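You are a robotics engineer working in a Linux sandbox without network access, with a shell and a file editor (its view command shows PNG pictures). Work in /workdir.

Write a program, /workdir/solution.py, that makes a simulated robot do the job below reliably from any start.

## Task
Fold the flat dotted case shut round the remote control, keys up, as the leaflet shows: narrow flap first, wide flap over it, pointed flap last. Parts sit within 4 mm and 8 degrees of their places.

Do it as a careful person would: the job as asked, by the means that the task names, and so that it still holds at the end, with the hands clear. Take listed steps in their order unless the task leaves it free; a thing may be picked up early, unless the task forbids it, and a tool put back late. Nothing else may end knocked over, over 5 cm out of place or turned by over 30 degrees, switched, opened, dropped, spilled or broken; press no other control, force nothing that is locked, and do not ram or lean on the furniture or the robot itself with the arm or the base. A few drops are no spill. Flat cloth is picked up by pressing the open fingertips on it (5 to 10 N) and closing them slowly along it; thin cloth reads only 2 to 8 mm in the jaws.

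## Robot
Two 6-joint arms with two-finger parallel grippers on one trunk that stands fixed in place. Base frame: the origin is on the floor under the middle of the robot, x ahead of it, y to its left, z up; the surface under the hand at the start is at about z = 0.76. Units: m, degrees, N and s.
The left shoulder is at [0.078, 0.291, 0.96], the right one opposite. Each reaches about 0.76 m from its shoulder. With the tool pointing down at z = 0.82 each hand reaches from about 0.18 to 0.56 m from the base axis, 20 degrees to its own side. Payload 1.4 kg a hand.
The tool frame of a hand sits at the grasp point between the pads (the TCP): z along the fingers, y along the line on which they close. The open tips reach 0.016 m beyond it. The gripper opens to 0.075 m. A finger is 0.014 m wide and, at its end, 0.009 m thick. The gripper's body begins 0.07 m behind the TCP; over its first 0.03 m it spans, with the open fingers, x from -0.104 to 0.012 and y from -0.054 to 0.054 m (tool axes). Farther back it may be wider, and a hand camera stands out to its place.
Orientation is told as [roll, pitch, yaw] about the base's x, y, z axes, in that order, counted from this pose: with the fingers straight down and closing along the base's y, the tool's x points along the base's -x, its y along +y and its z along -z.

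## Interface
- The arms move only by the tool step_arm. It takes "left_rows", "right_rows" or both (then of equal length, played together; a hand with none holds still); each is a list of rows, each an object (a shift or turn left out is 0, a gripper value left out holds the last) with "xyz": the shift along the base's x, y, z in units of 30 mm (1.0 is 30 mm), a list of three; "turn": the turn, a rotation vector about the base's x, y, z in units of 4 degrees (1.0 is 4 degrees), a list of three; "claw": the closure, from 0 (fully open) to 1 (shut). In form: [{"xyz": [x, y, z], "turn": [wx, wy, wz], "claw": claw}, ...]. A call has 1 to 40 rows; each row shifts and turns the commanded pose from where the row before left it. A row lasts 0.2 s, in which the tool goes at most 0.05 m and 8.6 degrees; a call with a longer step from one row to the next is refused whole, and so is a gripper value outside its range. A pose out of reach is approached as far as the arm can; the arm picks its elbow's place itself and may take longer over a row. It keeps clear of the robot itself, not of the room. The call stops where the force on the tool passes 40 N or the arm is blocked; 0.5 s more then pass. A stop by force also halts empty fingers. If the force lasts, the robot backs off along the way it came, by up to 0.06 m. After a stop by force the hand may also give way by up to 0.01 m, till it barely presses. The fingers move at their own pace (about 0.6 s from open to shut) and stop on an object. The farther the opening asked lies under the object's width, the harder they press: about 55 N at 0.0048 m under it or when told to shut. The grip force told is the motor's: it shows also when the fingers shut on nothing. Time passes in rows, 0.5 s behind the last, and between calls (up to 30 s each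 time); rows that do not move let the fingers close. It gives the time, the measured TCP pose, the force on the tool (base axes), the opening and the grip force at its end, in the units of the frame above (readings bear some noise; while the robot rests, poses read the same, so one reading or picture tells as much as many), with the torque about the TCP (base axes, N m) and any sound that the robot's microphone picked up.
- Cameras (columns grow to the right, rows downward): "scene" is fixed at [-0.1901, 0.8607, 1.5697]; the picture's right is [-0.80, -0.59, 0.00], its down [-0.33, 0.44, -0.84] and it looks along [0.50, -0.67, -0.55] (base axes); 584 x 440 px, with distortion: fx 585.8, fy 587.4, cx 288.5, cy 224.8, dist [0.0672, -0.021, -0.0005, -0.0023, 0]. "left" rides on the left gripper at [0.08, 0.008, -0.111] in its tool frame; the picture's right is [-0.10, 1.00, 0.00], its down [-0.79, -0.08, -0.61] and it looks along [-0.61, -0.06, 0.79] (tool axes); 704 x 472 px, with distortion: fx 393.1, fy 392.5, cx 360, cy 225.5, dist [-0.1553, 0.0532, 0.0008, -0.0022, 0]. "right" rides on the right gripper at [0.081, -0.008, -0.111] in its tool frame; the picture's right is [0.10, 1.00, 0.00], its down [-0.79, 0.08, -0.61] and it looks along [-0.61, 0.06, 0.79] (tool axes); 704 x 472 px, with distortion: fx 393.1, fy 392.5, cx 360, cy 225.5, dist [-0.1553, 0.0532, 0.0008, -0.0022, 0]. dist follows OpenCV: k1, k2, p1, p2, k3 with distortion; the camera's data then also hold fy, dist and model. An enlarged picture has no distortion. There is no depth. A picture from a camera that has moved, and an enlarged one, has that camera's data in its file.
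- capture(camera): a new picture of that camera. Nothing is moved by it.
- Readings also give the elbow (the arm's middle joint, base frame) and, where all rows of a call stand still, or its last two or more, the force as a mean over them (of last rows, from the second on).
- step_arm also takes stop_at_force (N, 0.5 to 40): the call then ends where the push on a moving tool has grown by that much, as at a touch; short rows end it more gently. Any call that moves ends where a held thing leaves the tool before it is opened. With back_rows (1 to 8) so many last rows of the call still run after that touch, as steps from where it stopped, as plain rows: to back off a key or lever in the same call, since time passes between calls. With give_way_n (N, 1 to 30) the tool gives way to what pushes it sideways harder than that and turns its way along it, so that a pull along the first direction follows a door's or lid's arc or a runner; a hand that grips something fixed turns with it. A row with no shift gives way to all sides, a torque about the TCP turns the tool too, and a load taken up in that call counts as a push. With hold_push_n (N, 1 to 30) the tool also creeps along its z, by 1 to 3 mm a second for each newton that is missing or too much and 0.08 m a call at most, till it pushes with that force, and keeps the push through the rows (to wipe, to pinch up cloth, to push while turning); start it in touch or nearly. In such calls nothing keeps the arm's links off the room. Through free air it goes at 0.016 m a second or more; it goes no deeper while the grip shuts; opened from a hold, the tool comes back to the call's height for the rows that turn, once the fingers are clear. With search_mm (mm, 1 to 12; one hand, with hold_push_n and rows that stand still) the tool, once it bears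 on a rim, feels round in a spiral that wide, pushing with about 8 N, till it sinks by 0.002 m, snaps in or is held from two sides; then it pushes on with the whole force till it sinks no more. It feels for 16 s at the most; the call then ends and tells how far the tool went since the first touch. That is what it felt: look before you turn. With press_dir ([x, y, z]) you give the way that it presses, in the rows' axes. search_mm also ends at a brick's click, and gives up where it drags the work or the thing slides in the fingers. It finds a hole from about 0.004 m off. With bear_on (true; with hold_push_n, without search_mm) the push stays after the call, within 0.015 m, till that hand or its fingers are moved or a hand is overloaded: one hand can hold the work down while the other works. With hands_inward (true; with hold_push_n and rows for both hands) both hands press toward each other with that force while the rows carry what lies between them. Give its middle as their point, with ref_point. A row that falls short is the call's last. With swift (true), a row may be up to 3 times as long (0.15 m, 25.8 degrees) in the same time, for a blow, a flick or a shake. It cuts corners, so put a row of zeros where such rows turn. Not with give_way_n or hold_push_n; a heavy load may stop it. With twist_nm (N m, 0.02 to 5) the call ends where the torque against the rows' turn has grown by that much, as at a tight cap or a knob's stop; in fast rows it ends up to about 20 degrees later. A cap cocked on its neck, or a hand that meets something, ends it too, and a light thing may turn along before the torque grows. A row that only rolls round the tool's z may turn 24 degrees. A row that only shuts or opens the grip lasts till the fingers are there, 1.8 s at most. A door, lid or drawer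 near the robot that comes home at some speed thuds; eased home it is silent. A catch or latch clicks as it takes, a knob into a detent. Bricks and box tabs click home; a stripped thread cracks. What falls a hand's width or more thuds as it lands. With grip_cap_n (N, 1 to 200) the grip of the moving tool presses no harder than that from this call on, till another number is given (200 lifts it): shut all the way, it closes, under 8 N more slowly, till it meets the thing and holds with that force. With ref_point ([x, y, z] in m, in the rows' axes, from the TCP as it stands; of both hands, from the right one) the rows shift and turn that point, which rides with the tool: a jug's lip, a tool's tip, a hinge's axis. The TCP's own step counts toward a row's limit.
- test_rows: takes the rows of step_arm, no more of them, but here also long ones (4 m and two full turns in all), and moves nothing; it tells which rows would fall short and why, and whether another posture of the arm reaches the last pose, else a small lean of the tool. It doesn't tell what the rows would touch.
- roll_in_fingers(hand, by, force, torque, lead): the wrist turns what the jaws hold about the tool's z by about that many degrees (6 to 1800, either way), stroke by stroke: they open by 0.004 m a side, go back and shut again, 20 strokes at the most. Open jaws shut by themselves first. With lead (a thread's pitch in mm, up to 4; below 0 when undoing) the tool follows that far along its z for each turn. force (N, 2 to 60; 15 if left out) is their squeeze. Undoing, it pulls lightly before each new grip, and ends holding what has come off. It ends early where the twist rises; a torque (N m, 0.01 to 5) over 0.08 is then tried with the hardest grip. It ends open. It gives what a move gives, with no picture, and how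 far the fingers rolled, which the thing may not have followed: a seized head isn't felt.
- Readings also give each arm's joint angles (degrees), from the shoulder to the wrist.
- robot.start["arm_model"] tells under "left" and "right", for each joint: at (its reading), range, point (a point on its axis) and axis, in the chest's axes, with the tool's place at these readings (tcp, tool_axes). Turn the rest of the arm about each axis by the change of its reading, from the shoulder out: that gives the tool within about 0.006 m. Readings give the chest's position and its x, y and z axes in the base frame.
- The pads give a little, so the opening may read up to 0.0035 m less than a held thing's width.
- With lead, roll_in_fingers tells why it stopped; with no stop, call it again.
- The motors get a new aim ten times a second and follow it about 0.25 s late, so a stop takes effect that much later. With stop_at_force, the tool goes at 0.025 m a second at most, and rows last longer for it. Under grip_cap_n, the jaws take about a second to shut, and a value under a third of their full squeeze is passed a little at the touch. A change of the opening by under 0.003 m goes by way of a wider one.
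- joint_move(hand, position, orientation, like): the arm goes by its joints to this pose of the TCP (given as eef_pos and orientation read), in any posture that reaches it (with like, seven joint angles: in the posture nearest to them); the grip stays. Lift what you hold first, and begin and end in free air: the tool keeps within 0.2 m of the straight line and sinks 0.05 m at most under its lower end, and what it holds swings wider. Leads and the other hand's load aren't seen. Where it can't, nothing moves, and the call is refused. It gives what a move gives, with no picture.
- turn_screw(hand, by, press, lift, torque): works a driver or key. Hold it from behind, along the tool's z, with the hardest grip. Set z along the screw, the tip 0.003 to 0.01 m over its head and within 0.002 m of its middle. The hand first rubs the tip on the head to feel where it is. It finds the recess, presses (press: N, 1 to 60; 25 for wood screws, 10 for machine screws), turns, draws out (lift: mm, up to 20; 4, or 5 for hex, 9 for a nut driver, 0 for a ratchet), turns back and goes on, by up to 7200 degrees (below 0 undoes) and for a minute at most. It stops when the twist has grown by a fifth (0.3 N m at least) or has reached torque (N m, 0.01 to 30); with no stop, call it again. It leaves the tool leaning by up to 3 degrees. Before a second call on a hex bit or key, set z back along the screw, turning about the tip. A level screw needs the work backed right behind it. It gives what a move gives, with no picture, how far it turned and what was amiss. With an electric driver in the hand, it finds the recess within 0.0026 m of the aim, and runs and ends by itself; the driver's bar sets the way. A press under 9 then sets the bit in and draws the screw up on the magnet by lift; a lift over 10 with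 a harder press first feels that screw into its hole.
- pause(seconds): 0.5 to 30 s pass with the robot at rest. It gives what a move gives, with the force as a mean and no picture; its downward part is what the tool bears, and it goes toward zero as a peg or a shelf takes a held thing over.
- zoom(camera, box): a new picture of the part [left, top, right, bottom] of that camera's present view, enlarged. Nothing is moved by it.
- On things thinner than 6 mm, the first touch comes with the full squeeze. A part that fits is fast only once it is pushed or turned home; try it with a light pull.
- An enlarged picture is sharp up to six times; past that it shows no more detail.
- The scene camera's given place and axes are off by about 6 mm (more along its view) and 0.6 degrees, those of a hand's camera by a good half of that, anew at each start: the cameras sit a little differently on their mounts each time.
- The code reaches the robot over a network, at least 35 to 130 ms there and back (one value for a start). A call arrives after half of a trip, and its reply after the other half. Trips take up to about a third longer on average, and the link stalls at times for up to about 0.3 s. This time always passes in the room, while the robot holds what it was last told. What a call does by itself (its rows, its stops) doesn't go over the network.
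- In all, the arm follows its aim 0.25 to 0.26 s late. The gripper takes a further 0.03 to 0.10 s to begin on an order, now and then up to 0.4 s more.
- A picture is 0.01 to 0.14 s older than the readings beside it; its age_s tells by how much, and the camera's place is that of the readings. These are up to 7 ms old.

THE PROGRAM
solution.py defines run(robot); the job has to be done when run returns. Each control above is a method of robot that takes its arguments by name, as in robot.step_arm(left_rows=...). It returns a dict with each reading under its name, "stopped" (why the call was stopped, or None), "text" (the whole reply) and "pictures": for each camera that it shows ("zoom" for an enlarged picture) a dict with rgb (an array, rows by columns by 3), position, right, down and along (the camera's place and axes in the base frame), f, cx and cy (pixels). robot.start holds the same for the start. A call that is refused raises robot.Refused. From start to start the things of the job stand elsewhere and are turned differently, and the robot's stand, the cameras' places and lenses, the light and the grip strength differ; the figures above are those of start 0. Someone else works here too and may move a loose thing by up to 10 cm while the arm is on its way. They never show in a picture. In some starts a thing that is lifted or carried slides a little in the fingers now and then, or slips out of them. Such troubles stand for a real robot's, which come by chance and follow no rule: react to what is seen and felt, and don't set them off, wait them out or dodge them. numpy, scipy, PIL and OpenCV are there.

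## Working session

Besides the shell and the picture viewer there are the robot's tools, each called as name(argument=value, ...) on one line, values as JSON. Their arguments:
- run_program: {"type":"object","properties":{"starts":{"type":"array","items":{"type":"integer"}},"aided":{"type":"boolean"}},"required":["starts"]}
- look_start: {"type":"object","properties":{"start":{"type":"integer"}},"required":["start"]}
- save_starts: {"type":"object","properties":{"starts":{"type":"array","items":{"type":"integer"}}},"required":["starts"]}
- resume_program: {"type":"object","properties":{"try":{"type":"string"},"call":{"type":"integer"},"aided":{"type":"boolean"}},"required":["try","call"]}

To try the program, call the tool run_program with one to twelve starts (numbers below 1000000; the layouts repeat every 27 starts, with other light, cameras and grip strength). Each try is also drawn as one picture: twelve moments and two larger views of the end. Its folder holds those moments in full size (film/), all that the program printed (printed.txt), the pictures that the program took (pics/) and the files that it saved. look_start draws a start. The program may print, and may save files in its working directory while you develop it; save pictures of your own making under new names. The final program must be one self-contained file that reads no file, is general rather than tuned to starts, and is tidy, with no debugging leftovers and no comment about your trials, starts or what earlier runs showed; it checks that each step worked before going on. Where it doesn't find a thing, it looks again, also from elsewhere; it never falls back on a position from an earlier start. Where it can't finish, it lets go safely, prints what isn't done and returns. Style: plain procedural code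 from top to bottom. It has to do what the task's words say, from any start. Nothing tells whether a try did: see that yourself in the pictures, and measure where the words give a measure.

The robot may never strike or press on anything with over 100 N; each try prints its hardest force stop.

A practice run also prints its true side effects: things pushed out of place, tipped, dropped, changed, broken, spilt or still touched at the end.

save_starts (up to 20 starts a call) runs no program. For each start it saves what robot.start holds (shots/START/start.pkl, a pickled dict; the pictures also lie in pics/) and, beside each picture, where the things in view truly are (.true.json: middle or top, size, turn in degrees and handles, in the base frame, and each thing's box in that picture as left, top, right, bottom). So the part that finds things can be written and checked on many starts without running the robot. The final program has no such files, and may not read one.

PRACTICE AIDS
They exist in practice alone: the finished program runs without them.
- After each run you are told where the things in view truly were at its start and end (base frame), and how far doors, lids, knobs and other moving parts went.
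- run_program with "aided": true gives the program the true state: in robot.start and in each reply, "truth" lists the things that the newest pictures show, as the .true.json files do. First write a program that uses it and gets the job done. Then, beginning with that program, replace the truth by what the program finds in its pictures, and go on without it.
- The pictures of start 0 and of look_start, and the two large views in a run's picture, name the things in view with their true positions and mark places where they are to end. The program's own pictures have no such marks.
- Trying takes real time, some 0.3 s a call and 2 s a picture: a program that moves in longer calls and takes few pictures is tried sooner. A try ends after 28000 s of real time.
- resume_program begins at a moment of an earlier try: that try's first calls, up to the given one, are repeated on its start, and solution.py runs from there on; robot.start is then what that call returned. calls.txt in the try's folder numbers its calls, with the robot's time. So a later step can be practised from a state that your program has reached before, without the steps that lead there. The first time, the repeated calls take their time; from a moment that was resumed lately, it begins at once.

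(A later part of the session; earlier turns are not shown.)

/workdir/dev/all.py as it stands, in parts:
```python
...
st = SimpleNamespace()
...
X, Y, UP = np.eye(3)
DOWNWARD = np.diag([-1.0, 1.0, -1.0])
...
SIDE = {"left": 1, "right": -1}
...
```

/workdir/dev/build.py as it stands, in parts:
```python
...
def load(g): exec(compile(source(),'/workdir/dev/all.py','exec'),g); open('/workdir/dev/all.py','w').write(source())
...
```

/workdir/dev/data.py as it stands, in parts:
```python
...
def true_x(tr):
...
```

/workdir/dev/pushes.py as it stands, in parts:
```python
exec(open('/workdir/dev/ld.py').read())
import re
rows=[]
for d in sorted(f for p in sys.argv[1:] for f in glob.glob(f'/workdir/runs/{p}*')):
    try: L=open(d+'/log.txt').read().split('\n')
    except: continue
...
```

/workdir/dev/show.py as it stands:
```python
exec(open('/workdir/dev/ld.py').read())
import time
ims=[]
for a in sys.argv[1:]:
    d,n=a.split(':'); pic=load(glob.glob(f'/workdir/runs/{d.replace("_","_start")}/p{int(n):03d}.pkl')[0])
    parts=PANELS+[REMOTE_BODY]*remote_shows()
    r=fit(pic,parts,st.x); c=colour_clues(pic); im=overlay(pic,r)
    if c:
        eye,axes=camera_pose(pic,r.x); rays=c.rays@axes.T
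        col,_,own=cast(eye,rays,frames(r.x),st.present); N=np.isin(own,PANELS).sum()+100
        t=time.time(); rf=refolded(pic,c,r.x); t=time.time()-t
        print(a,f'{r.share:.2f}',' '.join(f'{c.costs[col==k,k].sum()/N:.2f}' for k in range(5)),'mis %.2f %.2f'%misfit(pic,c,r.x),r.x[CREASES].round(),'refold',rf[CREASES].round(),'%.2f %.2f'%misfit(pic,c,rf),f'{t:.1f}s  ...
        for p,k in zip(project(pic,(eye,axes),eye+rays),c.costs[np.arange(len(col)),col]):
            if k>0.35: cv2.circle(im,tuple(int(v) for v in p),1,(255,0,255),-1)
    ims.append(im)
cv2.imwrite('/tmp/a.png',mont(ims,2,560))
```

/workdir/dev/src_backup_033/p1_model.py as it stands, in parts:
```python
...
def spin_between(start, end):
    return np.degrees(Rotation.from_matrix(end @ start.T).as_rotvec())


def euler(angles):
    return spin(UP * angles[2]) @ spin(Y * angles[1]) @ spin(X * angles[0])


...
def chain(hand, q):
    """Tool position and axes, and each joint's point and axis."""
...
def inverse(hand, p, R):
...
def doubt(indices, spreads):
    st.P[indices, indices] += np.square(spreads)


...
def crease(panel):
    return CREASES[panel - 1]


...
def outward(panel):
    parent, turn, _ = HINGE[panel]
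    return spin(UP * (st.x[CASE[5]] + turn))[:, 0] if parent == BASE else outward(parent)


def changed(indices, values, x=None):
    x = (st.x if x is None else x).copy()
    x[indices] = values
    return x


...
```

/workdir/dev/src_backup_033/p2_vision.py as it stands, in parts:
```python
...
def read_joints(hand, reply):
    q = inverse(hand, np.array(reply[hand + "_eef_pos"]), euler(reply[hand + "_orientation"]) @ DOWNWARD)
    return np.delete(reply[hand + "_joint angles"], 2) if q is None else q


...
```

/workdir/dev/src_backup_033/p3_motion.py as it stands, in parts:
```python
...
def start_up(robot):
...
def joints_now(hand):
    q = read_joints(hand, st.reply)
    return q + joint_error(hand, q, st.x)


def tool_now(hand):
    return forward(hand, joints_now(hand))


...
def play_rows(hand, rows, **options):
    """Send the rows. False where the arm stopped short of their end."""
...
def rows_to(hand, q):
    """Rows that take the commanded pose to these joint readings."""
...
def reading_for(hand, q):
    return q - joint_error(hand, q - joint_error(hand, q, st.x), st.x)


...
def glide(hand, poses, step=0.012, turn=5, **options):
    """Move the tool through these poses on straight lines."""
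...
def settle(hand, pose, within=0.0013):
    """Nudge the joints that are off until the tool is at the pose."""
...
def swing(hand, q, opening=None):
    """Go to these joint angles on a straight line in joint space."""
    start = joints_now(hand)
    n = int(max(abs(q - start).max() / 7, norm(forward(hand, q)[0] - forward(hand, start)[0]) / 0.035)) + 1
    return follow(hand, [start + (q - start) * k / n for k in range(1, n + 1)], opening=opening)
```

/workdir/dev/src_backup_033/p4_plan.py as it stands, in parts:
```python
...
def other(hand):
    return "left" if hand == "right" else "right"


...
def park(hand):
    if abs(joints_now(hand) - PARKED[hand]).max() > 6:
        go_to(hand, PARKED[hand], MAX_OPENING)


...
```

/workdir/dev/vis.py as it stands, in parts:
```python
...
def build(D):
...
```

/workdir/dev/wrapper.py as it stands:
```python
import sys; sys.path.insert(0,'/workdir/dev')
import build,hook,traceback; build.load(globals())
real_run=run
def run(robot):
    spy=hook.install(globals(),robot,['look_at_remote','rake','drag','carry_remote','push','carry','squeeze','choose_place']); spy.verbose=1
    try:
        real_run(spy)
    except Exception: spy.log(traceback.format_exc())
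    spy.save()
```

```bash
cd /workdir && dev/C 033_start11 'carry_remote' 'push narrow flap' | cut -c1-190
```

```text
/workdir/runs/033_start11
#41 t246 > carry_remote
  #42 r 19 T 12 14 10 14 13 13 14 c 353,80,65 r -172,-236,1,68 F [-1. -1.  0.] w 65.9
#43 case r None  mis 0.00 f1 E 12 14 10 12 13 14 13 c 353,80,65 r -173.7,-231.9,0.5,67.8
#43 remote r True 0.90 n36  f1 E 12 14 10 12 13 14 13 c 354,81,65 r -172.9,-232.9,0.3,68.1
   plan pick up the remote: right ease 1.00 cost 1.84 q [ 16.  49.  81.  45. 101.  62.]
  #44 r 12 T 12 14 10 14 13 13 14 c 353,80,65 r -119,-207,-0,69 F [-0. -2.  6.] w 65.8
  #49 r 5 T 12 14 10 14 13 13 14 c 353,80,65 r -120,-211,-0,68 F [-1. -0.  9.] w 0.1
  #50 r 2 T 12 14 10 14 13 13 14 c 353,80,65 r -100,-218,-0,71 F [-1. -1.  8.] w 57.4
  #51 r 6 T 12 14 10 14 13 13 14 c 353,80,65 r -100,-218,1,71 F [ 1.  0. -0.] w 57.6
#51 t283 > look_at_remote
#53 case r None  mis 0.00 f1 E 12 14 10 12 13 14 13 c 354,81,65 r -158.9,-238.4,0.4,67.1
#53 remote r True 0.85 n34  f7 E 12 14 10 12 13 14 13 c 354,81,65 r -100.4,-218.4,0.3,70.9
#53 t292 > carry_remote
#56 case l None  mis 0.00 f1 E 12 14 10 12 13 14 13 c 354,81,65 r -100.4,-218.4,0.3,70.9
#56 remote l True 0.97 n37  f1 E 12 14 10 12 13 14 13 c 354,81,65 r -100.5,-217.9,0.3,70.8
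   plan pick up the remote: left ease 1.00 cost 0.55 q [41. 61. 63. 20. 89. -2.]
  #62 l 5 T 12 14 10 14 13 13 14 c 353,80,65 r -99,-218,1,71 F [-1.  1.  1.] w 45.6
  #63 l 30 T 12 14 10 14 13 13 14 c 353,80,65 r 3,4,46,0,t1 F [ 1. -1. -1.] w 45.6
     miss(case axes) [ 3.7837  2.9763 -2.5918]
  #64 l 6 T 12 14 10 14 13 13 14 c 353,80,65 r 3,5,16,0,t1 F [-0.  1. -1.] w 45.6
  #66 l 6 T 12 14 10 14 13 13 14 c 353,80,65 r 3,3,6,0,t2 F [-1.  1. -0.] w 45.6
  #71 l 2 T 11 14 9 13 13 13 14 c 353,80,65 r 3,3,4,0 F [-1.  0. -1.] w 58.4
#72 t361 > look_at_remote
#74 case l True 0.82 n153 mis 0.02 f2 E 11 11 9 14 13 14 13 c 354,79,65 r -0.6,-0.5,3.0,0.3
#74 remote l True 0.93 n50  f1 E 12 11 9 14 14 14 13 c 354,79,65 r 2.5,2.7,2.7,-0.0
#74 t372 > carry_remote
#76 case l True 0.98 n101 mis 0.01 f1 E 12 11 9 14 14 14 13 c 354,78,65 r 2.5,2.7,2.6,-0.0
#76 remote l True 1.00 n44  f1 E 12 11 9 14 14 14 13 c 354,78,65 r 2.5,2.6,2.6,-0.1
   plan pick up the remote: left ease 1.00 cost 0.00 q [ 43.  36. 105.  39.  90. -72.]
  #77 l 12 T 4 14 3 13 13 13 14 c 353,80,65 r 3,3,4,0 F [0. 0. 0.] w 65.9
  #78 l 2 T 2 14 -0 13 13 13 14 c 353,80,65 r 3,3,4,0 F [-0.  0. -1.] w 65.9
  #81 l 8 T 2 14 -0 13 13 13 14 c 353,80,65 r 1,0,48,0 F [-1.  0. -1.] w 45.5
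     miss(case axes) [1.5563 0.9158 0.0509]
  #82 l 6 T 2 14 -0 13 13 13 14 c 353,80,65 r 2,3,19,0 F [0. 0. 0.] w 45.5
  #84 l 6 T 2 14 -0 13 13 13 14 c 353,80,65 r -2,-6,11,0,t1 F [-0.  1. -1.] w 45.5
  #85 l 2 T 2 14 -0 13 13 13 14 c 353,80,65 r -2,-5,10,0,t1 F [-1.  0. -1.] w 45.5
  #86 l 2 T 2 14 -0 13 13 13 14 c 353,80,65 r -1,-5,10,0,t1 F [-1.  0. -1.] w 45.5
  #89 l 2 T 2 14 0 13 13 13 14 c 353,80,65 r -1,-5,4,0 F [ 0. -0.  0.] w 58.4
  #90 l 6 T 2 14 -0 13 13 13 14 c 353,80,65 r -2,-6,4,0 F [ 1.  0. -0.] w 58.4
#90 t436 > look_at_remote
#92 case l True 0.75 n122 mis 0.02 f1 E 8 11 0 12 14 14 13 c 355,80,65 r -1.7,-0.1,3.0,-0.2
#92 remote l True 0.94 n50  f1 E 8 11 1 12 14 14 13 c 354,81,65 r -2.1,-5.5,2.9,0.1
#92 t443 > carry_remote
#94 case l True 1.00 n98 mis 0.01 f2 E 3 10 -0 13 14 14 13 c 354,80,65 r -1.9,-5.7,2.8,0.1
#94 remote l True 1.00 n44  f1 E 3 10 0 13 14 14 13 c 354,80,65 r -2.0,-5.6,2.8,0.1
   plan pick up the remote: left ease 1.00 cost 0.00 q [ 43.  37. 102.  40.  90. -71.]
  #100 l 5 T 2 13 0 13 13 13 14 c 353,80,65 r -2,-5,4,0 F [ 1. -0.  1.] w 45.6
  #101 l 8 T 1 13 0 13 13 13 14 c 353,80,65 r 0,0,46,0 F [-1.  1. -1.] w 45.6
     miss(case axes) [ 1.425   0.072  -1.1117]
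  #102 l 6 T 1 13 0 13 13 13 14 c 353,80,65 r -1,2,17,0 F [-1. -0. -1.] w 45.6
  #104 l 6 T 1 13 0 13 13 13 14 c 353,80,65 r 0,1,4,0,t1 F [ 0.  0. -0.] w 45.6
  #105 l 2 T 1 13 0 13 13 13 14 c 353,80,65 r 0,0,4,0 F [-1. -1. -0.] w 45.6
  #106 l 2 T 1 13 0 13 13 13 14 c 353,80,65 r 0,1,4,0 F [ 1.  0. -2.] w 45.6
#110 t501 > look_at_remote
#112 case l True 0.96 n154 mis 0.01 f2 E 4 11 0 13 14 15 13 c 354,81,66 r -1.1,0.0,3.0,-0.2
#112 remote l True 0.91 n48  f1 E 5 11 0 12 14 15 13 c 354,81,66 r -0.8,1.4,2.8,-0.1
#112 t508 > push narrow flap 74 0.012
```

```bash
cd /workdir && cat dev/build.py && cat > solution.py <<'EOF'
import sys; sys.path.insert(0,'/workdir/dev')
import build,pickle; build.load(globals())
def run(robot):
    start_up(robot); out={}
    for hand in SIDE:
        s=SIDE[hand]; arm=st.arm[hand]
        q0=inverse(hand,np.array([0.40,0.1*s,0.86]),euler([0,0,30*s])@DOWNWARD)
        park(other(hand)); swing(hand,reading_for(hand,q0))
        rec=[]
        for d in list(np.arange(0,1.21,0.1))+list(np.arange(1.1,-1.21,-0.1))+list(np.arange(-1.1,1.21,0.1)):
            q=q0+d*np.array([0.6,1.3,1,1,0.7,1])
            play_rows(hand,rows_to(hand,q)+[{}])
            rec.append((q-q0,read_joints(hand,st.reply)-q0,np.delete(st.reply[hand+'_joint angles'],2)-q0))
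        out[hand]=np.array(rec)
    pickle.dump(out,open('stairs.pkl','wb'))
EOF
python3 dev/show.py 033_11:83 033_14:55
```

```text
import glob
def source(): return ''.join(open(f).read() for f in sorted(glob.glob('/workdir/src/p*.py')))
def load(g): exec(compile(source(),'/workdir/dev/all.py','exec'),g); open('/workdir/dev/all.py','w').write(source())
if __name__=='__main__': open('/workdir/solution.py','w').write(source())
033_11:83 0.43 0.00 0.08 0.00 0.00 0.00 mis 0.08 0.20 [13. 11.  9. 15. 14. 14. 13.] refold [ 0. 20.  4.  8. 14. 14. 13.] 0.01 0.02 1.6s true [ 2. 14. -0. 13. 13. 13. 14.]
033_14:55 0.72 0.00 0.00 0.00 0.03 0.00 mis 0.01 0.10 [12. 13.  9. 12. 13. 14. 14.] refold [12. 13.  9. 12. 13. 14. 14.] 0.01 0.10 1.5s true [12. 14.  8. 14. 14. 12. 14.]
```

run_program(starts=[14,11])

```text
start 14: the program ran to its end; ended at 138 s after 126 calls; force stops 0; side effects: none; picture: runs/034_start14/film.png
truly, at the start (base frame, m): red dotted remote case middle [0.429, 0.155, 0.762], turned 99.0 degrees; remote control middle [0.634, -0.141, 0.769], turned 137.0 degrees; remote case wide flap middle [0.352, 0.143, 0.78], turned to 13.9 degrees (shut 90.0, open 0.0); remote case wide side middle [0.389, 0.149, 0.765], turned to 12.7 degrees (shut 90.0, open 0.0); remote case pointed flap middle [0.406, 0.299, 0.78], turned to 14.0 degrees (shut 90.0, open 0.0); yellow striped lining middle [0.479, -0.494, 0.78]; remote case head end middle [0.412, 0.262, 0.765], turned to 13.5 degrees (shut 90.0, open 0.0); pressing board middle [0.475, -0.49, 0.768], turned -90.0 degrees; remote case narrow side middle [0.467, 0.161, 0.764], turned to 13.1 degrees (shut 90.0, open 0.0); remote case narrow flap middle [0.498, 0.166, 0.777], turned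 to 13.9 degrees (shut 90.0, open 0.0); remote case short end middle [0.446, 0.05, 0.765], turned to 14.0 degrees (shut 90.0, open 0.0); leaflet middle [0.636, 0.198, 0.893], turned -87.0 degrees
truly, at the end (base frame, m): red dotted remote case middle [0.429, 0.155, 0.762], turned 99.0 degrees; remote control middle [0.634, -0.141, 0.769], turned 137.0 degrees; remote case short end middle [0.446, 0.05, 0.765], turned to 14.0 degrees (shut 90.0, open 0.0); remote case wide flap middle [0.352, 0.143, 0.78], turned to 13.9 degrees (shut 90.0, open 0.0); remote case wide side middle [0.389, 0.149, 0.765], turned to 12.7 degrees (shut 90.0, open 0.0); remote case narrow side middle [0.467, 0.161, 0.764], turned to 13.1 degrees (shut 90.0, open 0.0); remote case pointed flap middle [0.406, 0.299, 0.78], turned to 14.0 degrees (shut 90.0, open 0.0); remote case narrow flap middle [0.498, 0.166, 0.777], turned to 13.9 degrees (shut 90.0, open 0.0); remote case head end middle [0.412, 0.262, 0.765], turned to 13.5 degrees (shut 90.0, open 0.0); leaflet middle [0.636, 0.198, 0.893], turned -87.0 degrees; pressing board middle [0.475, -0.49, 0.768], turned -90.0 degrees; yellow striped lining middle [0.479, -0.494, 0.78]
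truly, parts that move: remote case wide flap turns from 90 (shut) to 0 (open) degrees: 13.9 at the start, 13.9 to 13.9 on the way, 13.9 at the end; remote case wide side turns from 90 (shut) to 0 (open) degrees: 12.7 at the start, 12.7 to 12.7 on the way, 12.7 at the end; remote case pointed flap turns from 90 (shut) to 0 (open) degrees: 14 at the start, 14 to 14 on the way, 14 at the end; remote case head end turns from 90 (shut) to 0 (open) degrees: 13.5 at the start, 13.5 to 13.5 on the way, 13.5 at the end; remote case narrow side turns from 90 (shut) to 0 (open) degrees: 13.1 at the start, 13.1 to 13.1 on the way, 13.1 at the end; remote case narrow flap turns from 90 (shut) to 0 (open) degrees: 13.9 at the start, 13.9 to 13.9 on the way, 13.9 at the end; remote case short end turns from 90 (shut) to 0 (open) degrees: 14 at the start, 14 to 14 on the way, 14 at the end

start 11: the program ran to its end; ended at 135 s after 126 calls; force stops 0; side effects: none; picture: runs/034_start11/film.png
truly, at the start (base frame, m): red dotted remote case middle [0.333, 0.114, 0.762], turned 124.0 degrees; remote control middle [0.494, -0.176, 0.769], turned -137.0 degrees; remote case wide flap middle [0.268, 0.071, 0.78], turned to 13.9 degrees (shut 90.0, open 0.0); remote case wide side middle [0.299, 0.092, 0.765], turned to 12.7 degrees (shut 90.0, open 0.0); remote case narrow flap middle [0.391, 0.153, 0.777], turned to 13.9 degrees (shut 90.0, open 0.0); remote case narrow side middle [0.365, 0.136, 0.764], turned to 13.1 degrees (shut 90.0, open 0.0); remote case head end middle [0.273, 0.204, 0.765], turned to 13.5 degrees (shut 90.0, open 0.0); remote case pointed flap middle [0.252, 0.235, 0.78], turned to 14.0 degrees (shut 90.0, open 0.0);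 yellow striped lining middle [0.379, -0.494, 0.78]; pressing board middle [0.375, -0.49, 0.768], turned -90.0 degrees; remote case short end middle [0.392, 0.026, 0.765], turned to 14.0 degrees (shut 90.0, open 0.0); leaflet middle [0.582, 0.2, 0.893], turned -85.0 degrees; bed latch middle [0.553, -0.679, 0.83], turned to 0.0 degrees (shut 0.0, open 90.0); presser foot middle [0.661, -0.44, 0.896], slid to 0.0022 (shut 0.0, open 0.011); sewing machine middle [0.663, -0.597, 0.913], turned to -0.0 degrees (shut 0.0, open 48.0); red dotted remote cover middle [0.659, -0.399, 0.831]
truly, at the end (base frame, m): red dotted remote case middle [0.333, 0.114, 0.762], turned 124.0 degrees; remote control middle [0.494, -0.176, 0.769], turned -137.0 degrees; remote case short end middle [0.392, 0.026, 0.765], turned to 14.0 degrees (shut 90.0, open 0.0); remote case wide flap middle [0.268, 0.071, 0.78], turned to 13.9 degrees (shut 90.0, open 0.0); remote case wide side middle [0.299, 0.092, 0.765], turned to 12.7 degrees (shut 90.0, open 0.0); remote case narrow side middle [0.365, 0.136, 0.764], turned to 13.1 degrees (shut 90.0, open 0.0); remote case narrow flap middle [0.391, 0.153, 0.777], turned to 13.9 degrees (shut 90.0, open 0.0); remote case pointed flap middle [0.252, 0.235, 0.78], turned to 14.0 degrees (shut 90.0, open 0.0); remote case head end middle [0.273, 0.204, 0.765], turned to 13.5 degrees (shut 90.0, open 0.0); leaflet middle [0.582, 0.2, 0.893], turned -85.0 degrees; pressing board middle [0.375, -0.49, 0.768], turned -90.0 degrees; yellow striped lining middle [0.379, -0.494, 0.78]; red dotted remote cover middle [0.659, -0.399, 0.831]; finished green remote cover middle [0.797, -0.035, 0.765]; thread tension nut middle [0.691, -0.409, 0.912], turned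 to 120.0 degrees (shut 0.0, open 240.0); presser foot middle [0.661, -0.44, 0.896], slid to 0.0022 (shut 0.0, open 0.011)
truly, parts that move: remote case wide flap turns from 90 (shut) to 0 (open) degrees: 13.9 at the start, 13.9 to 13.9 on the way, 13.9 at the end; remote case wide side turns from 90 (shut) to 0 (open) degrees: 12.7 at the start, 12.7 to 12.7 on the way, 12.7 at the end; remote case narrow flap turns from 90 (shut) to 0 (open) degrees: 13.9 at the start, 13.9 to 13.9 on the way, 13.9 at the end; remote case narrow side turns from 90 (shut) to 0 (open) degrees: 13.1 at the start, 13.1 to 13.1 on the way, 13.1 at the end; remote case head end turns from 90 (shut) to 0 (open) degrees: 13.5 at the start, 13.5 to 13.5 on the way, 13.5 at the end; remote case pointed flap turns from 90 (shut) to 0 (open) degrees: 14 at the start, 14 to 14 on the way, 14 at the end; remote case short end turns from 90 (shut) to 0 (open) degrees: 14 at the start, 14 to 14 on the way, 14 at the end; bed latch turns from 0 (shut) to 90 (open) degrees: 0 at the start, 0 to 0 on the way, 0 at the end
```

```bash
cd /workdir && cp dev/wrapper.py solution.py && python3 - <<'EOF'
import pickle,numpy as np,cv2
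im=np.full((2*2*230,6*230,3),255,np.uint8)
row=0
for s in (14,11):
    d=pickle.load(open(f'runs/034_start{s}/stairs.pkl','rb'))
    for h in d:
        r=d[h]
        for j in range(6):
            P=lambda c,v:(int(j*230+115+c*60),int(row*230+115-v*60))
            cv2.line(im,P(-1.8,-1.8),P(1.8,1.8),(200,200,200));cv2.line(im,P(-1.8,0),P(1.8,0),(220,220,220))
            for k in range(1,len(r)):
                cv2.line(im,P(r[k-1,0,j],r[k-1,1,j]),P(r[k,0,j],r[k,1,j]),(255,0,0) if k<13 else (0,0,255) if k<37 else (0,150,0))
            cv2.putText(im,f'{s}{h[0]} j{j}',(j*230+5,row*230+15),0,0.45,(0,0,0))
        row+=1
cv2.imwrite('/tmp/b.png',im)
EOF
```

```text
(no output)
```

View /tmp/b.png

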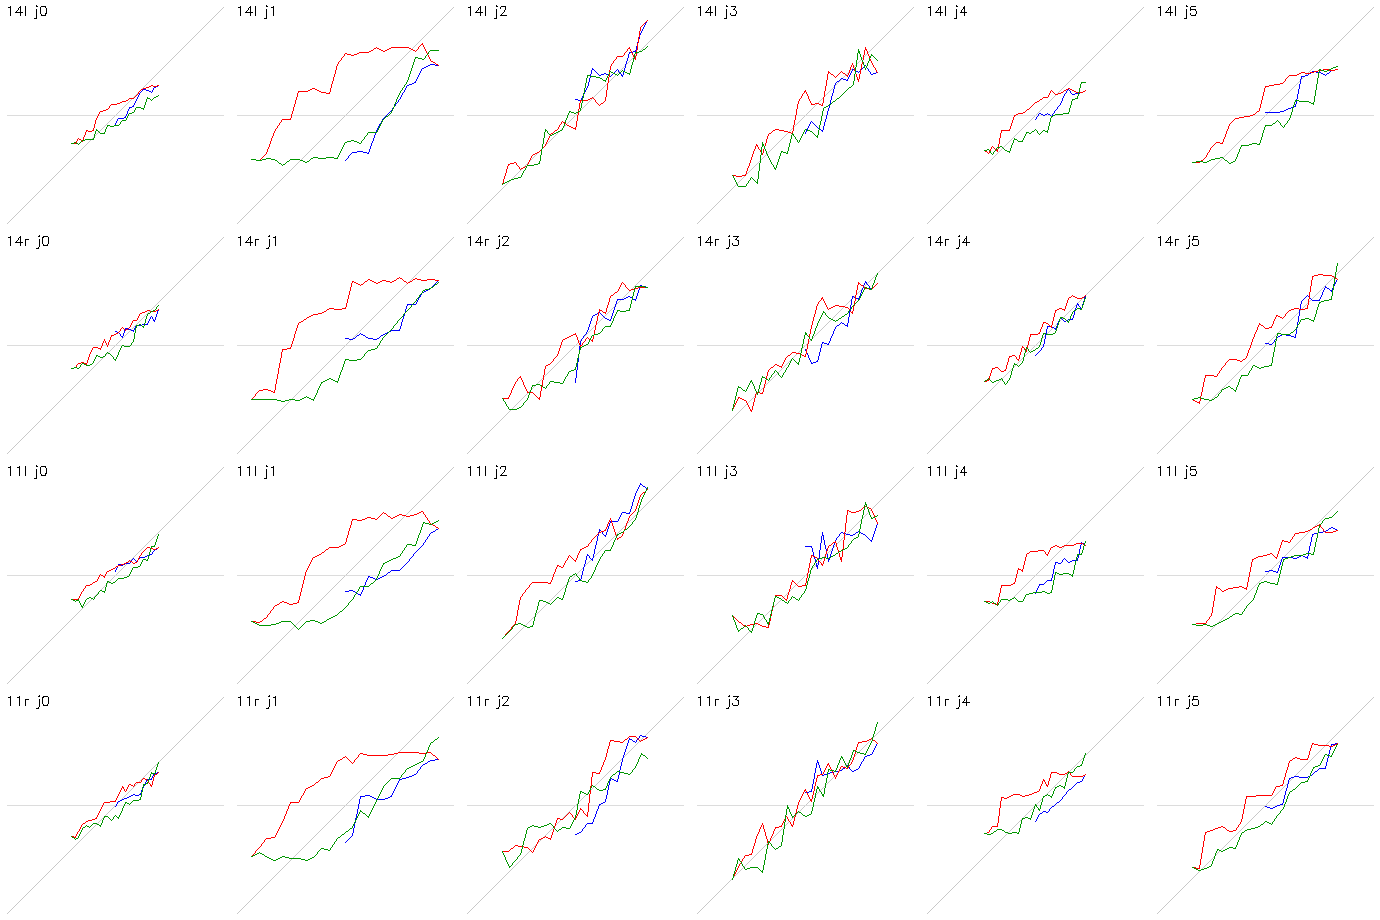

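View /tmp/a.png

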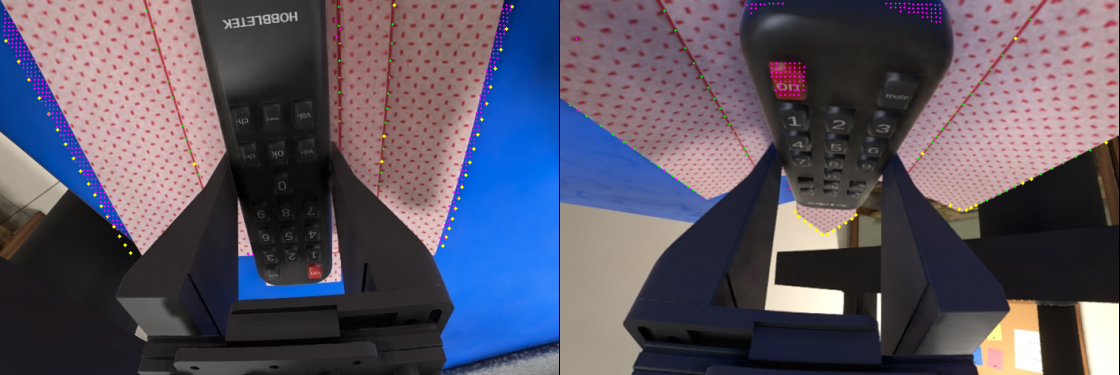

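```bash
cd /workdir && python3 - <<'EOF'
exec(open('dev/ld.py').read())
np.set_printoptions(precision=2,suppress=True,linewidth=220)
for s in (14,):
    d=pickle.load(open(f'runs/034_start{s}/stairs.pkl','rb'))
    for h in d:
        r=d[h]; print(h,'ik-joint diff mean',(r[:,1]-r[:,2]).mean(0),'sd',(r[:,1]-r[:,2]).std(0))
        if h=='right':
          for k in range(8,40): print(r[k,0],r[k,2],r[k,1])
EOF
```

```text
left ik-joint diff mean [ 0.01  0.   -0.01 -0.    0.    0.01] sd [0.04 0.05 0.06 0.06 0.04 0.04]
right ik-joint diff mean [ 0.01 -0.01  0.   -0.01 -0.01  0.  ] sd [0.03 0.04 0.06 0.06 0.03 0.05]
[0.48 1.04 0.8  0.8  0.56 0.8 ] [0.29 0.7  0.75 0.85 0.4  0.79] [0.34 0.68 0.75 0.81 0.43 0.73]
[0.54 1.17 0.9  0.9  0.63 0.9 ] [0.29 0.7  0.75 0.85 0.4  0.79] [0.35 0.67 0.81 0.76 0.43 0.74]
[0.6 1.3 1.  1.  0.7 1. ] [0.49 0.9  0.75 0.95 0.7  0.89] [0.48 0.87 0.74 1.05 0.7  0.98]
[0.66 1.43 1.1  1.1  0.77 1.1 ] [0.39 1.   0.95 1.05 0.6  0.89] [0.4  0.93 0.99 0.93 0.59 0.89]
[0.72 1.56 1.2  1.2  0.84 1.2 ] [0.59 1.1  0.95 1.05 0.9  1.09] [0.59 1.07 0.95 1.03 0.83 1.08]
[0.66 1.43 1.1  1.1  0.77 1.1 ] [0.59 1.1  0.95 0.85 0.8  1.09] [0.56 1.09 0.96 0.92 0.77 1.15]
[0.6 1.3 1.  1.  0.7 1. ] [0.49 1.1  0.95 0.85 0.8  1.09] [0.56 1.08 0.95 0.94 0.77 1.15]
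[0.54 1.17 0.9  0.9  0.63 0.9 ] [0.59 1.1  0.95 0.95 0.8  1.09] [0.58 1.11 0.9  1.04 0.83 1.18]
[0.48 1.04 0.8  0.8  0.56 0.8 ] [0.49 1.1  1.05 0.55 0.8  1.09] [0.54 1.03 1.05 0.53 0.78 1.14]
[0.42 0.91 0.7  0.7  0.49 0.7 ] [0.49 1.1  0.95 0.55 0.6  0.59] [0.52 1.12 0.89 0.62 0.58 0.61]
[0.36 0.78 0.6  0.6  0.42 0.6 ] [0.39 1.1  0.75 0.65 0.6  0.59] [0.41 1.04 0.81 0.64 0.6  0.6 ]
[0.3  0.65 0.5  0.5  0.35 0.5 ] [0.39 1.1  0.55 0.65 0.6  0.59] [0.41 1.07 0.53 0.66 0.57 0.6 ]
[0.24 0.52 0.4  0.4  0.28 0.4 ] [0.29 1.1  0.55 0.55 0.3  0.59] [0.28 1.03 0.59 0.59 0.3  0.57]
[0.18 0.39 0.3  0.3  0.21 0.3 ] [0.19 1.1  0.05 0.85 0.3  0.49] [0.24 1.09 0.06 0.79 0.36 0.44]
[0.12 0.26 0.2  0.2  0.14 0.2 ] [ 0.29  1.1  -0.05  0.75  0.4   0.49] [0.3  0.99 0.13 0.68 0.38 0.49]
[0.06 0.13 0.1  0.1  0.07 0.1 ] [ 0.19  1.1  -0.05  0.25  0.2   0.29] [ 0.2   1.05 -0.02  0.3   0.19  0.3 ]
[0. 0. 0. 0. 0. 0.] [ 0.19  0.6   0.15 -0.15  0.2   0.29] [ 0.18  0.61  0.2  -0.2   0.18  0.28]
[-0.06 -0.13 -0.1  -0.1  -0.07 -0.1 ] [ 0.19  0.6   0.05 -0.05  0.2   0.29] [ 0.16  0.6   0.15 -0.14  0.17  0.36]
[-0.12 -0.26 -0.2  -0.2  -0.14 -0.2 ] [-0.01  0.6   0.05 -0.05  0.    0.19] [-0.02  0.61  0.07 -0.12 -0.1   0.08]
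[-0.18 -0.39 -0.3  -0.3  -0.21 -0.3 ] [ 0.09  0.5  -0.25 -0.15  0.   -0.21] [ 0.08  0.52 -0.17 -0.21 -0.02 -0.22]
[-0.24 -0.52 -0.4  -0.4  -0.28 -0.4 ] [-0.01  0.5  -0.25 -0.35 -0.2  -0.31] [-0.07  0.5  -0.31 -0.38 -0.25 -0.27]
[-0.3  -0.65 -0.5  -0.5  -0.35 -0.5 ] [-0.01  0.4  -0.35 -0.35 -0.2  -0.31] [-0.05  0.45 -0.36 -0.33 -0.17 -0.25]
[-0.36 -0.78 -0.6  -0.6  -0.42 -0.6 ] [-0.01  0.4  -0.95 -0.35 -0.2  -0.31] [-0.04  0.36 -0.9  -0.43 -0.19 -0.24]
[-0.42 -0.91 -0.7  -0.7  -0.49 -0.7 ] [-0.21 -0.   -0.85 -0.75 -0.4  -0.41] [-0.18 -0.06 -0.8  -0.8  -0.43 -0.38]
[-0.48 -1.04 -0.8  -0.8  -0.56 -0.8 ] [-0.31 -0.   -0.85 -0.75 -0.4  -0.51] [-0.33 -0.08 -0.79 -0.79 -0.44 -0.53]
[-0.54 -1.17 -0.9  -0.9  -0.63 -0.9 ] [-0.31 -0.8  -0.55 -1.05 -0.4  -0.51] [-0.3  -0.79 -0.52 -1.11 -0.37 -0.51]
[-0.6 -1.3 -1.  -1.  -0.7 -1. ] [-0.31 -0.7  -0.55 -0.95 -0.4  -0.51] [-0.3  -0.74 -0.63 -0.93 -0.4  -0.51]
[-0.66 -1.43 -1.1  -1.1  -0.77 -1.1 ] [-0.41 -0.7  -0.95 -0.85 -0.6  -1.01] [-0.37 -0.75 -0.9  -0.88 -0.59 -0.98]
[-0.72 -1.56 -1.2  -1.2  -0.84 -1.2 ] [-0.41 -0.9  -0.85 -1.15 -0.6  -0.91] [-0.4  -0.91 -0.9  -1.09 -0.6  -0.91]
[-0.66 -1.43 -1.1  -1.1  -0.77 -1.1 ] [-0.41 -0.9  -1.05 -0.75 -0.6  -0.91] [-0.37 -0.91 -1.08 -0.68 -0.56 -0.88]
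[-0.6 -1.3 -1.  -1.  -0.7 -1. ] [-0.41 -0.9  -1.05 -0.85 -0.6  -0.91] [-0.39 -0.91 -1.07 -0.77 -0.62 -0.9 ]
[-0.54 -1.17 -0.9  -0.9  -0.63 -0.9 ] [-0.31 -0.9  -1.05 -0.55 -0.6  -0.91] [-0.31 -0.9  -1.03 -0.6  -0.59 -0.92]
```

```bash
cd /workdir && cat > solution.py <<'EOF'
import sys; sys.path.insert(0,'/workdir/dev')
import build,pickle; build.load(globals())
def nudge_old(hand,pose):
    arm, goal = st.arm[hand], reading_for(hand, inverse(hand, *pose))
    miss = goal - read_joints(hand, st.reply)
    nudge = np.sign(miss) * (abs(miss) > 0.1) * 0.7 * (arm.lead[1] - arm.lead[0]) / 2
    play_rows(hand, rows_to(hand, goal + arm.lead.mean(0) + nudge) + [{}])
def nudge_int(hand,pose):
    arm, goal = st.arm[hand], reading_for(hand, inverse(hand, *pose))
    play_rows(hand, rows_to(hand, inverse(hand,*arm.command)+0.8*(goal - read_joints(hand, st.reply))) + [{}])
def cart(gain,centre):
  def f(hand,pose):
    arm=st.arm[hand]; q=joints_now(hand)
    p,R,points,axes=chain(hand,q)
    J=np.vstack([np.radians(np.cross(axes,p-points)).T,axes.T*0.0006,np.diag([0.0005,0.02,0.0005,0.0005,0.0005,0.0002])])
    dq=np.linalg.lstsq(J,np.r_[pose[0]-p,spin_between(R,pose[1])*0.0006,np.zeros(6)],rcond=None)[0]
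    c=inverse(hand,*arm.command)+gain*dq
    if centre: c[1]=read_joints(hand,st.reply)[1]+arm.lead[:,1].mean()
    play_rows(hand, rows_to(hand, c) + [{}])
  return f
def run(robot):
    start_up(robot); out={}; rng=np.random.default_rng(1)
    for hand in SIDE:
        s=SIDE[hand]; R=euler([0,0,30*s])@DOWNWARD; p0=np.array([0.40,0.1*s,0.88])
        park(other(hand)); swing(hand,inverse(hand,p0,R))
        for k in range(6):
            for name,f in dict(old=nudge_old,int=nudge_int,cart=cart(0.9,0),cartc=cart(0.9,1)).items():
                p=p0+rng.uniform(-0.03,0.03,3)*[1,1,0]
                glide(hand,[(p+UP*0.02,R),(p,R)],step=0.008)
                rec=[np.r_[(tool_now(hand)[0]-p)*1000,spin_between(R,tool_now(hand)[1])]]
                for _ in range(5):
                    f(hand,(p,R)); rec.append(np.r_[(tool_now(hand)[0]-p)*1000,spin_between(R,tool_now(hand)[1])])
                out.setdefault(name,[]).append(rec)
    pickle.dump(out,open('settle.pkl','wb'))
EOF
```

```text
(no output)
```

run_program(starts=[14,11], aided=true)

```text
start 14: the program ran to its end; ended at 406 s after 292 calls; force stops 0; side effects: none; picture: runs/035_start14/film.png
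truly, at the start (base frame, m): red dotted remote case middle [0.429, 0.155, 0.762], turned 99.0 degrees; remote control middle [0.634, -0.141, 0.769], turned 137.0 degrees; remote case wide flap middle [0.352, 0.143, 0.78], turned to 13.9 degrees (shut 90.0, open 0.0); remote case wide side middle [0.389, 0.149, 0.765], turned to 12.7 degrees (shut 90.0, open 0.0); remote case pointed flap middle [0.406, 0.299, 0.78], turned to 14.0 degrees (shut 90.0, open 0.0); yellow striped lining middle [0.479, -0.494, 0.78]; remote case head end middle [0.412, 0.262, 0.765], turned to 13.5 degrees (shut 90.0, open 0.0); pressing board middle [0.475, -0.49, 0.768], turned -90.0 degrees; remote case narrow side middle [0.467, 0.161, 0.764], turned to 13.1 degrees (shut 90.0, open 0.0); remote case narrow flap middle [0.498, 0.166, 0.777], turned to 13.9 degrees (shut 90.0, open 0.0); remote case short end middle [0.446, 0.05, 0.765], turned to 14.0 degrees (shut 90.0, open 0.0); leaflet middle [0.636, 0.198, 0.893], turned -87.0 degrees
truly, at the end (base frame, m): red dotted remote case middle [0.429, 0.155, 0.762], turned 99.0 degrees; remote control middle [0.634, -0.141, 0.769], turned 137.0 degrees; remote case short end middle [0.446, 0.05, 0.765], turned to 14.0 degrees (shut 90.0, open 0.0); remote case wide flap middle [0.352, 0.143, 0.78], turned to 13.9 degrees (shut 90.0, open 0.0); remote case wide side middle [0.389, 0.149, 0.765], turned to 12.7 degrees (shut 90.0, open 0.0); remote case pointed flap middle [0.406, 0.299, 0.78], turned to 14.0 degrees (shut 90.0, open 0.0); remote case narrow side middle [0.467, 0.161, 0.764], turned to 13.1 degrees (shut 90.0, open 0.0); remote case narrow flap middle [0.498, 0.166, 0.777], turned to 13.9 degrees (shut 90.0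, open 0.0); remote case head end middle [0.412, 0.262, 0.765], turned to 13.5 degrees (shut 90.0, open 0.0); leaflet middle [0.636, 0.198, 0.893], turned -87.0 degrees; pressing board middle [0.475, -0.49, 0.768], turned -90.0 degrees; yellow striped lining middle [0.479, -0.494, 0.78]
truly, parts that move: remote case wide flap turns from 90 (shut) to 0 (open) degrees: 13.9 at the start, 13.9 to 13.9 on the way, 13.9 at the end; remote case wide side turns from 90 (shut) to 0 (open) degrees: 12.7 at the start, 12.7 to 12.7 on the way, 12.7 at the end; remote case pointed flap turns from 90 (shut) to 0 (open) degrees: 14 at the start, 14 to 14 on the way, 14 at the end; remote case head end turns from 90 (shut) to 0 (open) degrees: 13.5 at the start, 13.5 to 13.5 on the way, 13.5 at the end; remote case narrow side turns from 90 (shut) to 0 (open) degrees: 13.1 at the start, 13.1 to 13.1 on the way, 13.1 at the end; remote case narrow flap turns from 90 (shut) to 0 (open) degrees: 13.9 at the start, 13.9 to 13.9 on the way, 13.9 at the end; remote case short end turns from 90 (shut) to 0 (open) degrees: 14 at the start, 14 to 14 on the way, 14 at the end

start 11: the program ran to its end; ended at 399 s after 292 calls; force stops 0; side effects: none; picture: runs/035_start11/film.png
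truly, at the start (base frame, m): red dotted remote case middle [0.333, 0.114, 0.762], turned 124.0 degrees; remote control middle [0.494, -0.176, 0.769], turned -137.0 degrees; remote case wide flap middle [0.268, 0.071, 0.78], turned to 13.9 degrees (shut 90.0, open 0.0); remote case wide side middle [0.299, 0.092, 0.765], turned to 12.7 degrees (shut 90.0, open 0.0); remote case narrow flap middle [0.391, 0.153, 0.777], turned to 13.9 degrees (shut 90.0, open 0.0); remote case narrow side middle [0.365, 0.136, 0.764], turned to 13.1 degrees (shut 90.0, open 0.0); remote case head end middle [0.273, 0.204, 0.765], turned to 13.5 degrees (shut 90.0, open 0.0); remote case pointed flap middle [0.252, 0.235, 0.78], turned to 14.0 degrees (shut 90.0, open 0.0); yellow striped lining middle [0.379, -0.494, 0.78]; pressing board middle [0.375, -0.49, 0.768], turned -90.0 degrees; remote case short end middle [0.392, 0.026, 0.765], turned to 14.0 degrees (shut 90.0, open 0.0); leaflet middle [0.582, 0.2, 0.893], turned -85.0 degrees; bed latch middle [0.553, -0.679, 0.83], turned to 0.0 degrees (shut 0.0, open 90.0); presser foot middle [0.661, -0.44, 0.896], slid to 0.0022 (shut 0.0, open 0.011); sewing machine middle [0.663, -0.597, 0.913], turned to -0.0 degrees (shut 0.0, open 48.0); red dotted remote cover middle [0.659, -0.399, 0.831]
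truly, at the end (base frame, m): red dotted remote case middle [0.333, 0.114, 0.762], turned 124.0 degrees; remote control middle [0.494, -0.176, 0.769], turned -137.0 degrees; remote case short end middle [0.392, 0.026, 0.765], turned to 14.0 degrees (shut 90.0, open 0.0); remote case wide flap middle [0.268, 0.071, 0.78], turned to 13.9 degrees (shut 90.0, open 0.0); remote case wide side middle [0.299, 0.092, 0.765], turned to 12.7 degrees (shut 90.0, open 0.0); remote case pointed flap middle [0.252, 0.235, 0.78], turned to 14.0 degrees (shut 90.0, open 0.0); remote case narrow side middle [0.365, 0.136, 0.764], turned to 13.1 degrees (shut 90.0, open 0.0); remote case narrow flap middle [0.391, 0.153, 0.777], turned to 13.9 degrees (shut 90.0, open 0.0); remote case head end middle [0.273, 0.204, 0.765], turned to 13.5 degrees (shut 90.0, open 0.0); leaflet middle [0.582, 0.2, 0.893], turned -85.0 degrees; red dotted remote cover middle [0.659, -0.399, 0.831]; pressing board middle [0.375, -0.49, 0.768], turned -90.0 degrees; yellow striped lining middle [0.379, -0.494, 0.78]; finished green remote cover middle [0.797, -0.035, 0.765]; thread tension nut middle [0.691, -0.409, 0.912], turned to 120.0 degrees (shut 0.0, open 240.0); presser foot middle [0.661, -0.44, 0.896], slid to 0.0022 (shut 0.0, open 0.011)
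truly, parts that move: remote case wide flap turns from 90 (shut) to 0 (open) degrees: 13.9 at the start, 13.9 to 13.9 on the way, 13.9 at the end; remote case wide side turns from 90 (shut) to 0 (open) degrees: 12.7 at the start, 12.7 to 12.7 on the way, 12.7 at the end; remote case narrow flap turns from 90 (shut) to 0 (open) degrees: 13.9 at the start, 13.9 to 13.9 on the way, 13.9 at the end; remote case narrow side turns from 90 (shut) to 0 (open) degrees: 13.1 at the start, 13.1 to 13.1 on the way, 13.1 at the end; remote case head end turns from 90 (shut) to 0 (open) degrees: 13.5 at the start, 13.5 to 13.5 on the way, 13.5 at the end; remote case pointed flap turns from 90 (shut) to 0 (open) degrees: 14 at the start, 14 to 14 on the way, 14 at the end; remote case short end turns from 90 (shut) to 0 (open) degrees: 14 at the start, 14 to 14 on the way, 14 at the end; bed latch turns from 0 (shut) to 90 (open) degrees: 0 at the start, 0 to 0 on the way, 0 at the end
```

```bash
cd /workdir && cp solution.py dev/t14.py; cp dev/wrapper.py solution.py && python3 - <<'EOF'
import pickle,numpy as np
np.set_printoptions(precision=2,suppress=True,linewidth=220)
for s in (14,11):
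    d=pickle.load(open(f'runs/035_start{s}/settle.pkl','rb'))
    for k,r in d.items():
        r=np.array(r); n=np.linalg.norm(r[...,:3],axis=2); print(s,k,'rms',np.sqrt((n**2).mean(0)),'best so far',np.minimum.accumulate(n,1).mean(0),'axes',np.sqrt((r[:,3:]**2).mean((0,1))))
EOF
```

```text
14 old rms [2.02 1.7  1.41 1.45 1.26 1.2 ] best so far [1.71 1.22 0.92 0.77 0.69 0.66] axes [0.77 0.51 0.93 0.09 0.15 0.07]
14 int rms [1.91 1.98 2.63 3.02 2.99 2.39] best so far [1.79 1.59 1.54 1.5  1.5  1.43] axes [1.04 0.67 2.53 0.17 0.34 0.09]
14 cart rms [1.23 1.95 2.29 1.64 1.21 1.06] best so far [1.15 1.12 1.07 0.91 0.71 0.54] axes [0.49 0.49 1.13 0.17 0.4  0.12]
14 cartc rms [1.74 1.73 1.4  1.27 0.9  0.94] best so far [1.59 1.41 1.03 0.89 0.65 0.56] axes [0.57 0.54 0.69 0.12 0.27 0.12]
11 old rms [2.65 2.42 1.57 1.61 1.64 1.58] best so far [2.22 1.5  1.15 1.03 0.95 0.93] axes [0.93 0.65 1.14 0.17 0.32 0.09]
11 int rms [3.32 3.68 2.66 2.49 2.38 2.26] best so far [2.53 2.31 1.61 1.42 1.34 1.27] axes [0.84 0.53 2.16 0.15 0.21 0.12]
11 cart rms [1.77 1.87 2.24 2.18 1.35 1.16] best so far [1.6  1.28 1.19 1.09 0.95 0.79] axes [0.97 0.59 1.16 0.21 0.39 0.13]
11 cartc rms [2.12 1.68 1.77 1.44 1.26 1.29] best so far [1.88 1.31 1.11 0.9  0.74 0.6 ] axes [0.88 0.61 0.79 0.18 0.39 0.14]
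```

```bash
cd /workdir && cat > dev/inhand.py <<'EOF'
exec(open('/workdir/dev/ld.py').read())
import re
def rel(x):
    R=euler(x[3:6]); return np.r_[(x[13:16]-x[:3])@R*1000,(x[18]-x[5]+90)%180-90]
def go(pic):
    starts = [changed(REMOTE[:3], st.x[REMOTE[:3]] + outward(HEAD_END) * slip) for slip in (0, -0.01, 0.01, -0.02, 0.02)]
    results = [fit(pic, PANELS + [REMOTE_BODY], x) for x in starts]
    return max(results, key=lambda result: result.met[REMOTE_BODY] * result.share + 3 * (result is results[0]))
E=[]
for d in sorted(f for p in sys.argv[1:] for f in glob.glob(f'/workdir/runs/{p}*')):
    L=open(d+'/log.txt').read().split('\n')
    ns=[int(m.group(1)) for l in L for m in [re.match(r'#(\d+) t\d+ > carry_remote',l)] if m]
    if not ns: continue
    for f in sorted(glob.glob(d+'/p*.pkl')):
        n=int(f[-7:-4])
        if not ns[0]<n<ns[-1]+22: continue
        if not pickle.load(open(f,'rb'))['st'].get('holding'): continue
        pic=load(f); t=data.true_x(pic.truth); T=np.r_[t[13:16]*1000,(t[18]+90)%180-90]
        e0=rel(st.x)-T; r=go(pic); e1=rel(r.x)-T
        doubt(crease(np.array([NARROW_SIDE,WIDE_SIDE])),8); r2=go(pic); e2=rel(r2.x)-T
        E.append([e0,e1,e2]); print(d[14:],n,'prior',e0,'fit',e1,f'{r.share:.2f}','doubt',e2,f'{r2.share:.2f} {r2.met[8]}/{r2.seen[8]}')
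print(np.sqrt((np.array(E)**2).mean(0)),np.mean(E,0))
EOF
python3 dev/inhand.py 033
```

```text
033_start11 65 prior [-1.2 -1.1 -0.1  0. ] fit [ 0.2  0.3  0.3 -0.2] 0.95 doubt [ 0.6  0.3  0.4 -0.2] 0.92 31/37
033_start11 83 prior [-0.4  0.4 -0.7 -0.1] fit [-0.5  0.9 -0.1  0.1] 0.46 doubt [-0.5  0.6 -0.7  0.1] 0.98 18/19
033_start11 103 prior [-0.9 -0.  -0.1  0.1] fit [-1.   0.4 -0.2  0.2] 1.00 doubt [-1.   0.4 -0.2  0.2] 1.00 17/17
033_start14 55 prior [ 5.7 -2.   0.7  1. ] fit [4.4 1.  0.  1.1] 0.69 doubt [ 4.7  0.8 -0.1  0.9] 0.73 18/22
033_start14 72 prior [ 1.6  0.9 -2.   0.7] fit [ 1.6  0.9 -1.3  0.5] 0.39 doubt [ 1.7  0.  -1.3  0.5] 0.96 20/20
033_start14 92 prior [-1.2  1.4  0.2 -0.2] fit [-1.  -0.  -0.1  0.1] 0.98 doubt [-1.1 -0.1 -0.3  0.1] 0.96 20/20
033_start14 111 prior [-1.  -0.  -0.7 -0.2] fit [-0.9  0.2 -1.2  0.2] 0.95 doubt [-0.9  0.3 -1.1  0.2] 0.96 19/20
033_start14 131 prior [ 0.5  0.6 -2.3  0.5] fit [ 0.5  1.  -1.3  0.8] 0.92 doubt [ 0.5  1.  -1.2  0.9] 0.92 18/19
033_start16 51 prior [-0.   2.3  0.1  0. ] fit [-0.4  0.7  0.3 -0.2] 0.88 doubt [ 0.   0.6  0.1 -0.2] 0.91 28/30
033_start18 55 prior [-3.5 -0.5  1.5 -1. ] fit [-2.7 -0.3  0.2 -0.3] 0.89 doubt [-2.7 -0.4  0.1 -0.2] 0.88 28/30
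033_start19 42 prior [-2.  -0.3  0.6  0.8] fit [-2.   0.1 -0.2  0.6] 0.94 doubt [-1.4 -0.1 -0.6  0.7] 1.00 28/28
033_start21 47 prior [ 1.  -0.9  2.2  0. ] fit [ 0.9  0.9  0.9 -0. ] 0.97 doubt [0.9 0.8 0.9 0. ] 0.94 23/26
[[2.2 1.1 1.2 0.5]
 [1.8 0.7 0.7 0.5]
 [1.8 0.5 0.7 0.5]] [[-0.1  0.1 -0.   0.1]
 [-0.1  0.5 -0.2  0.2]
 [ 0.1  0.4 -0.3  0.2]]
```

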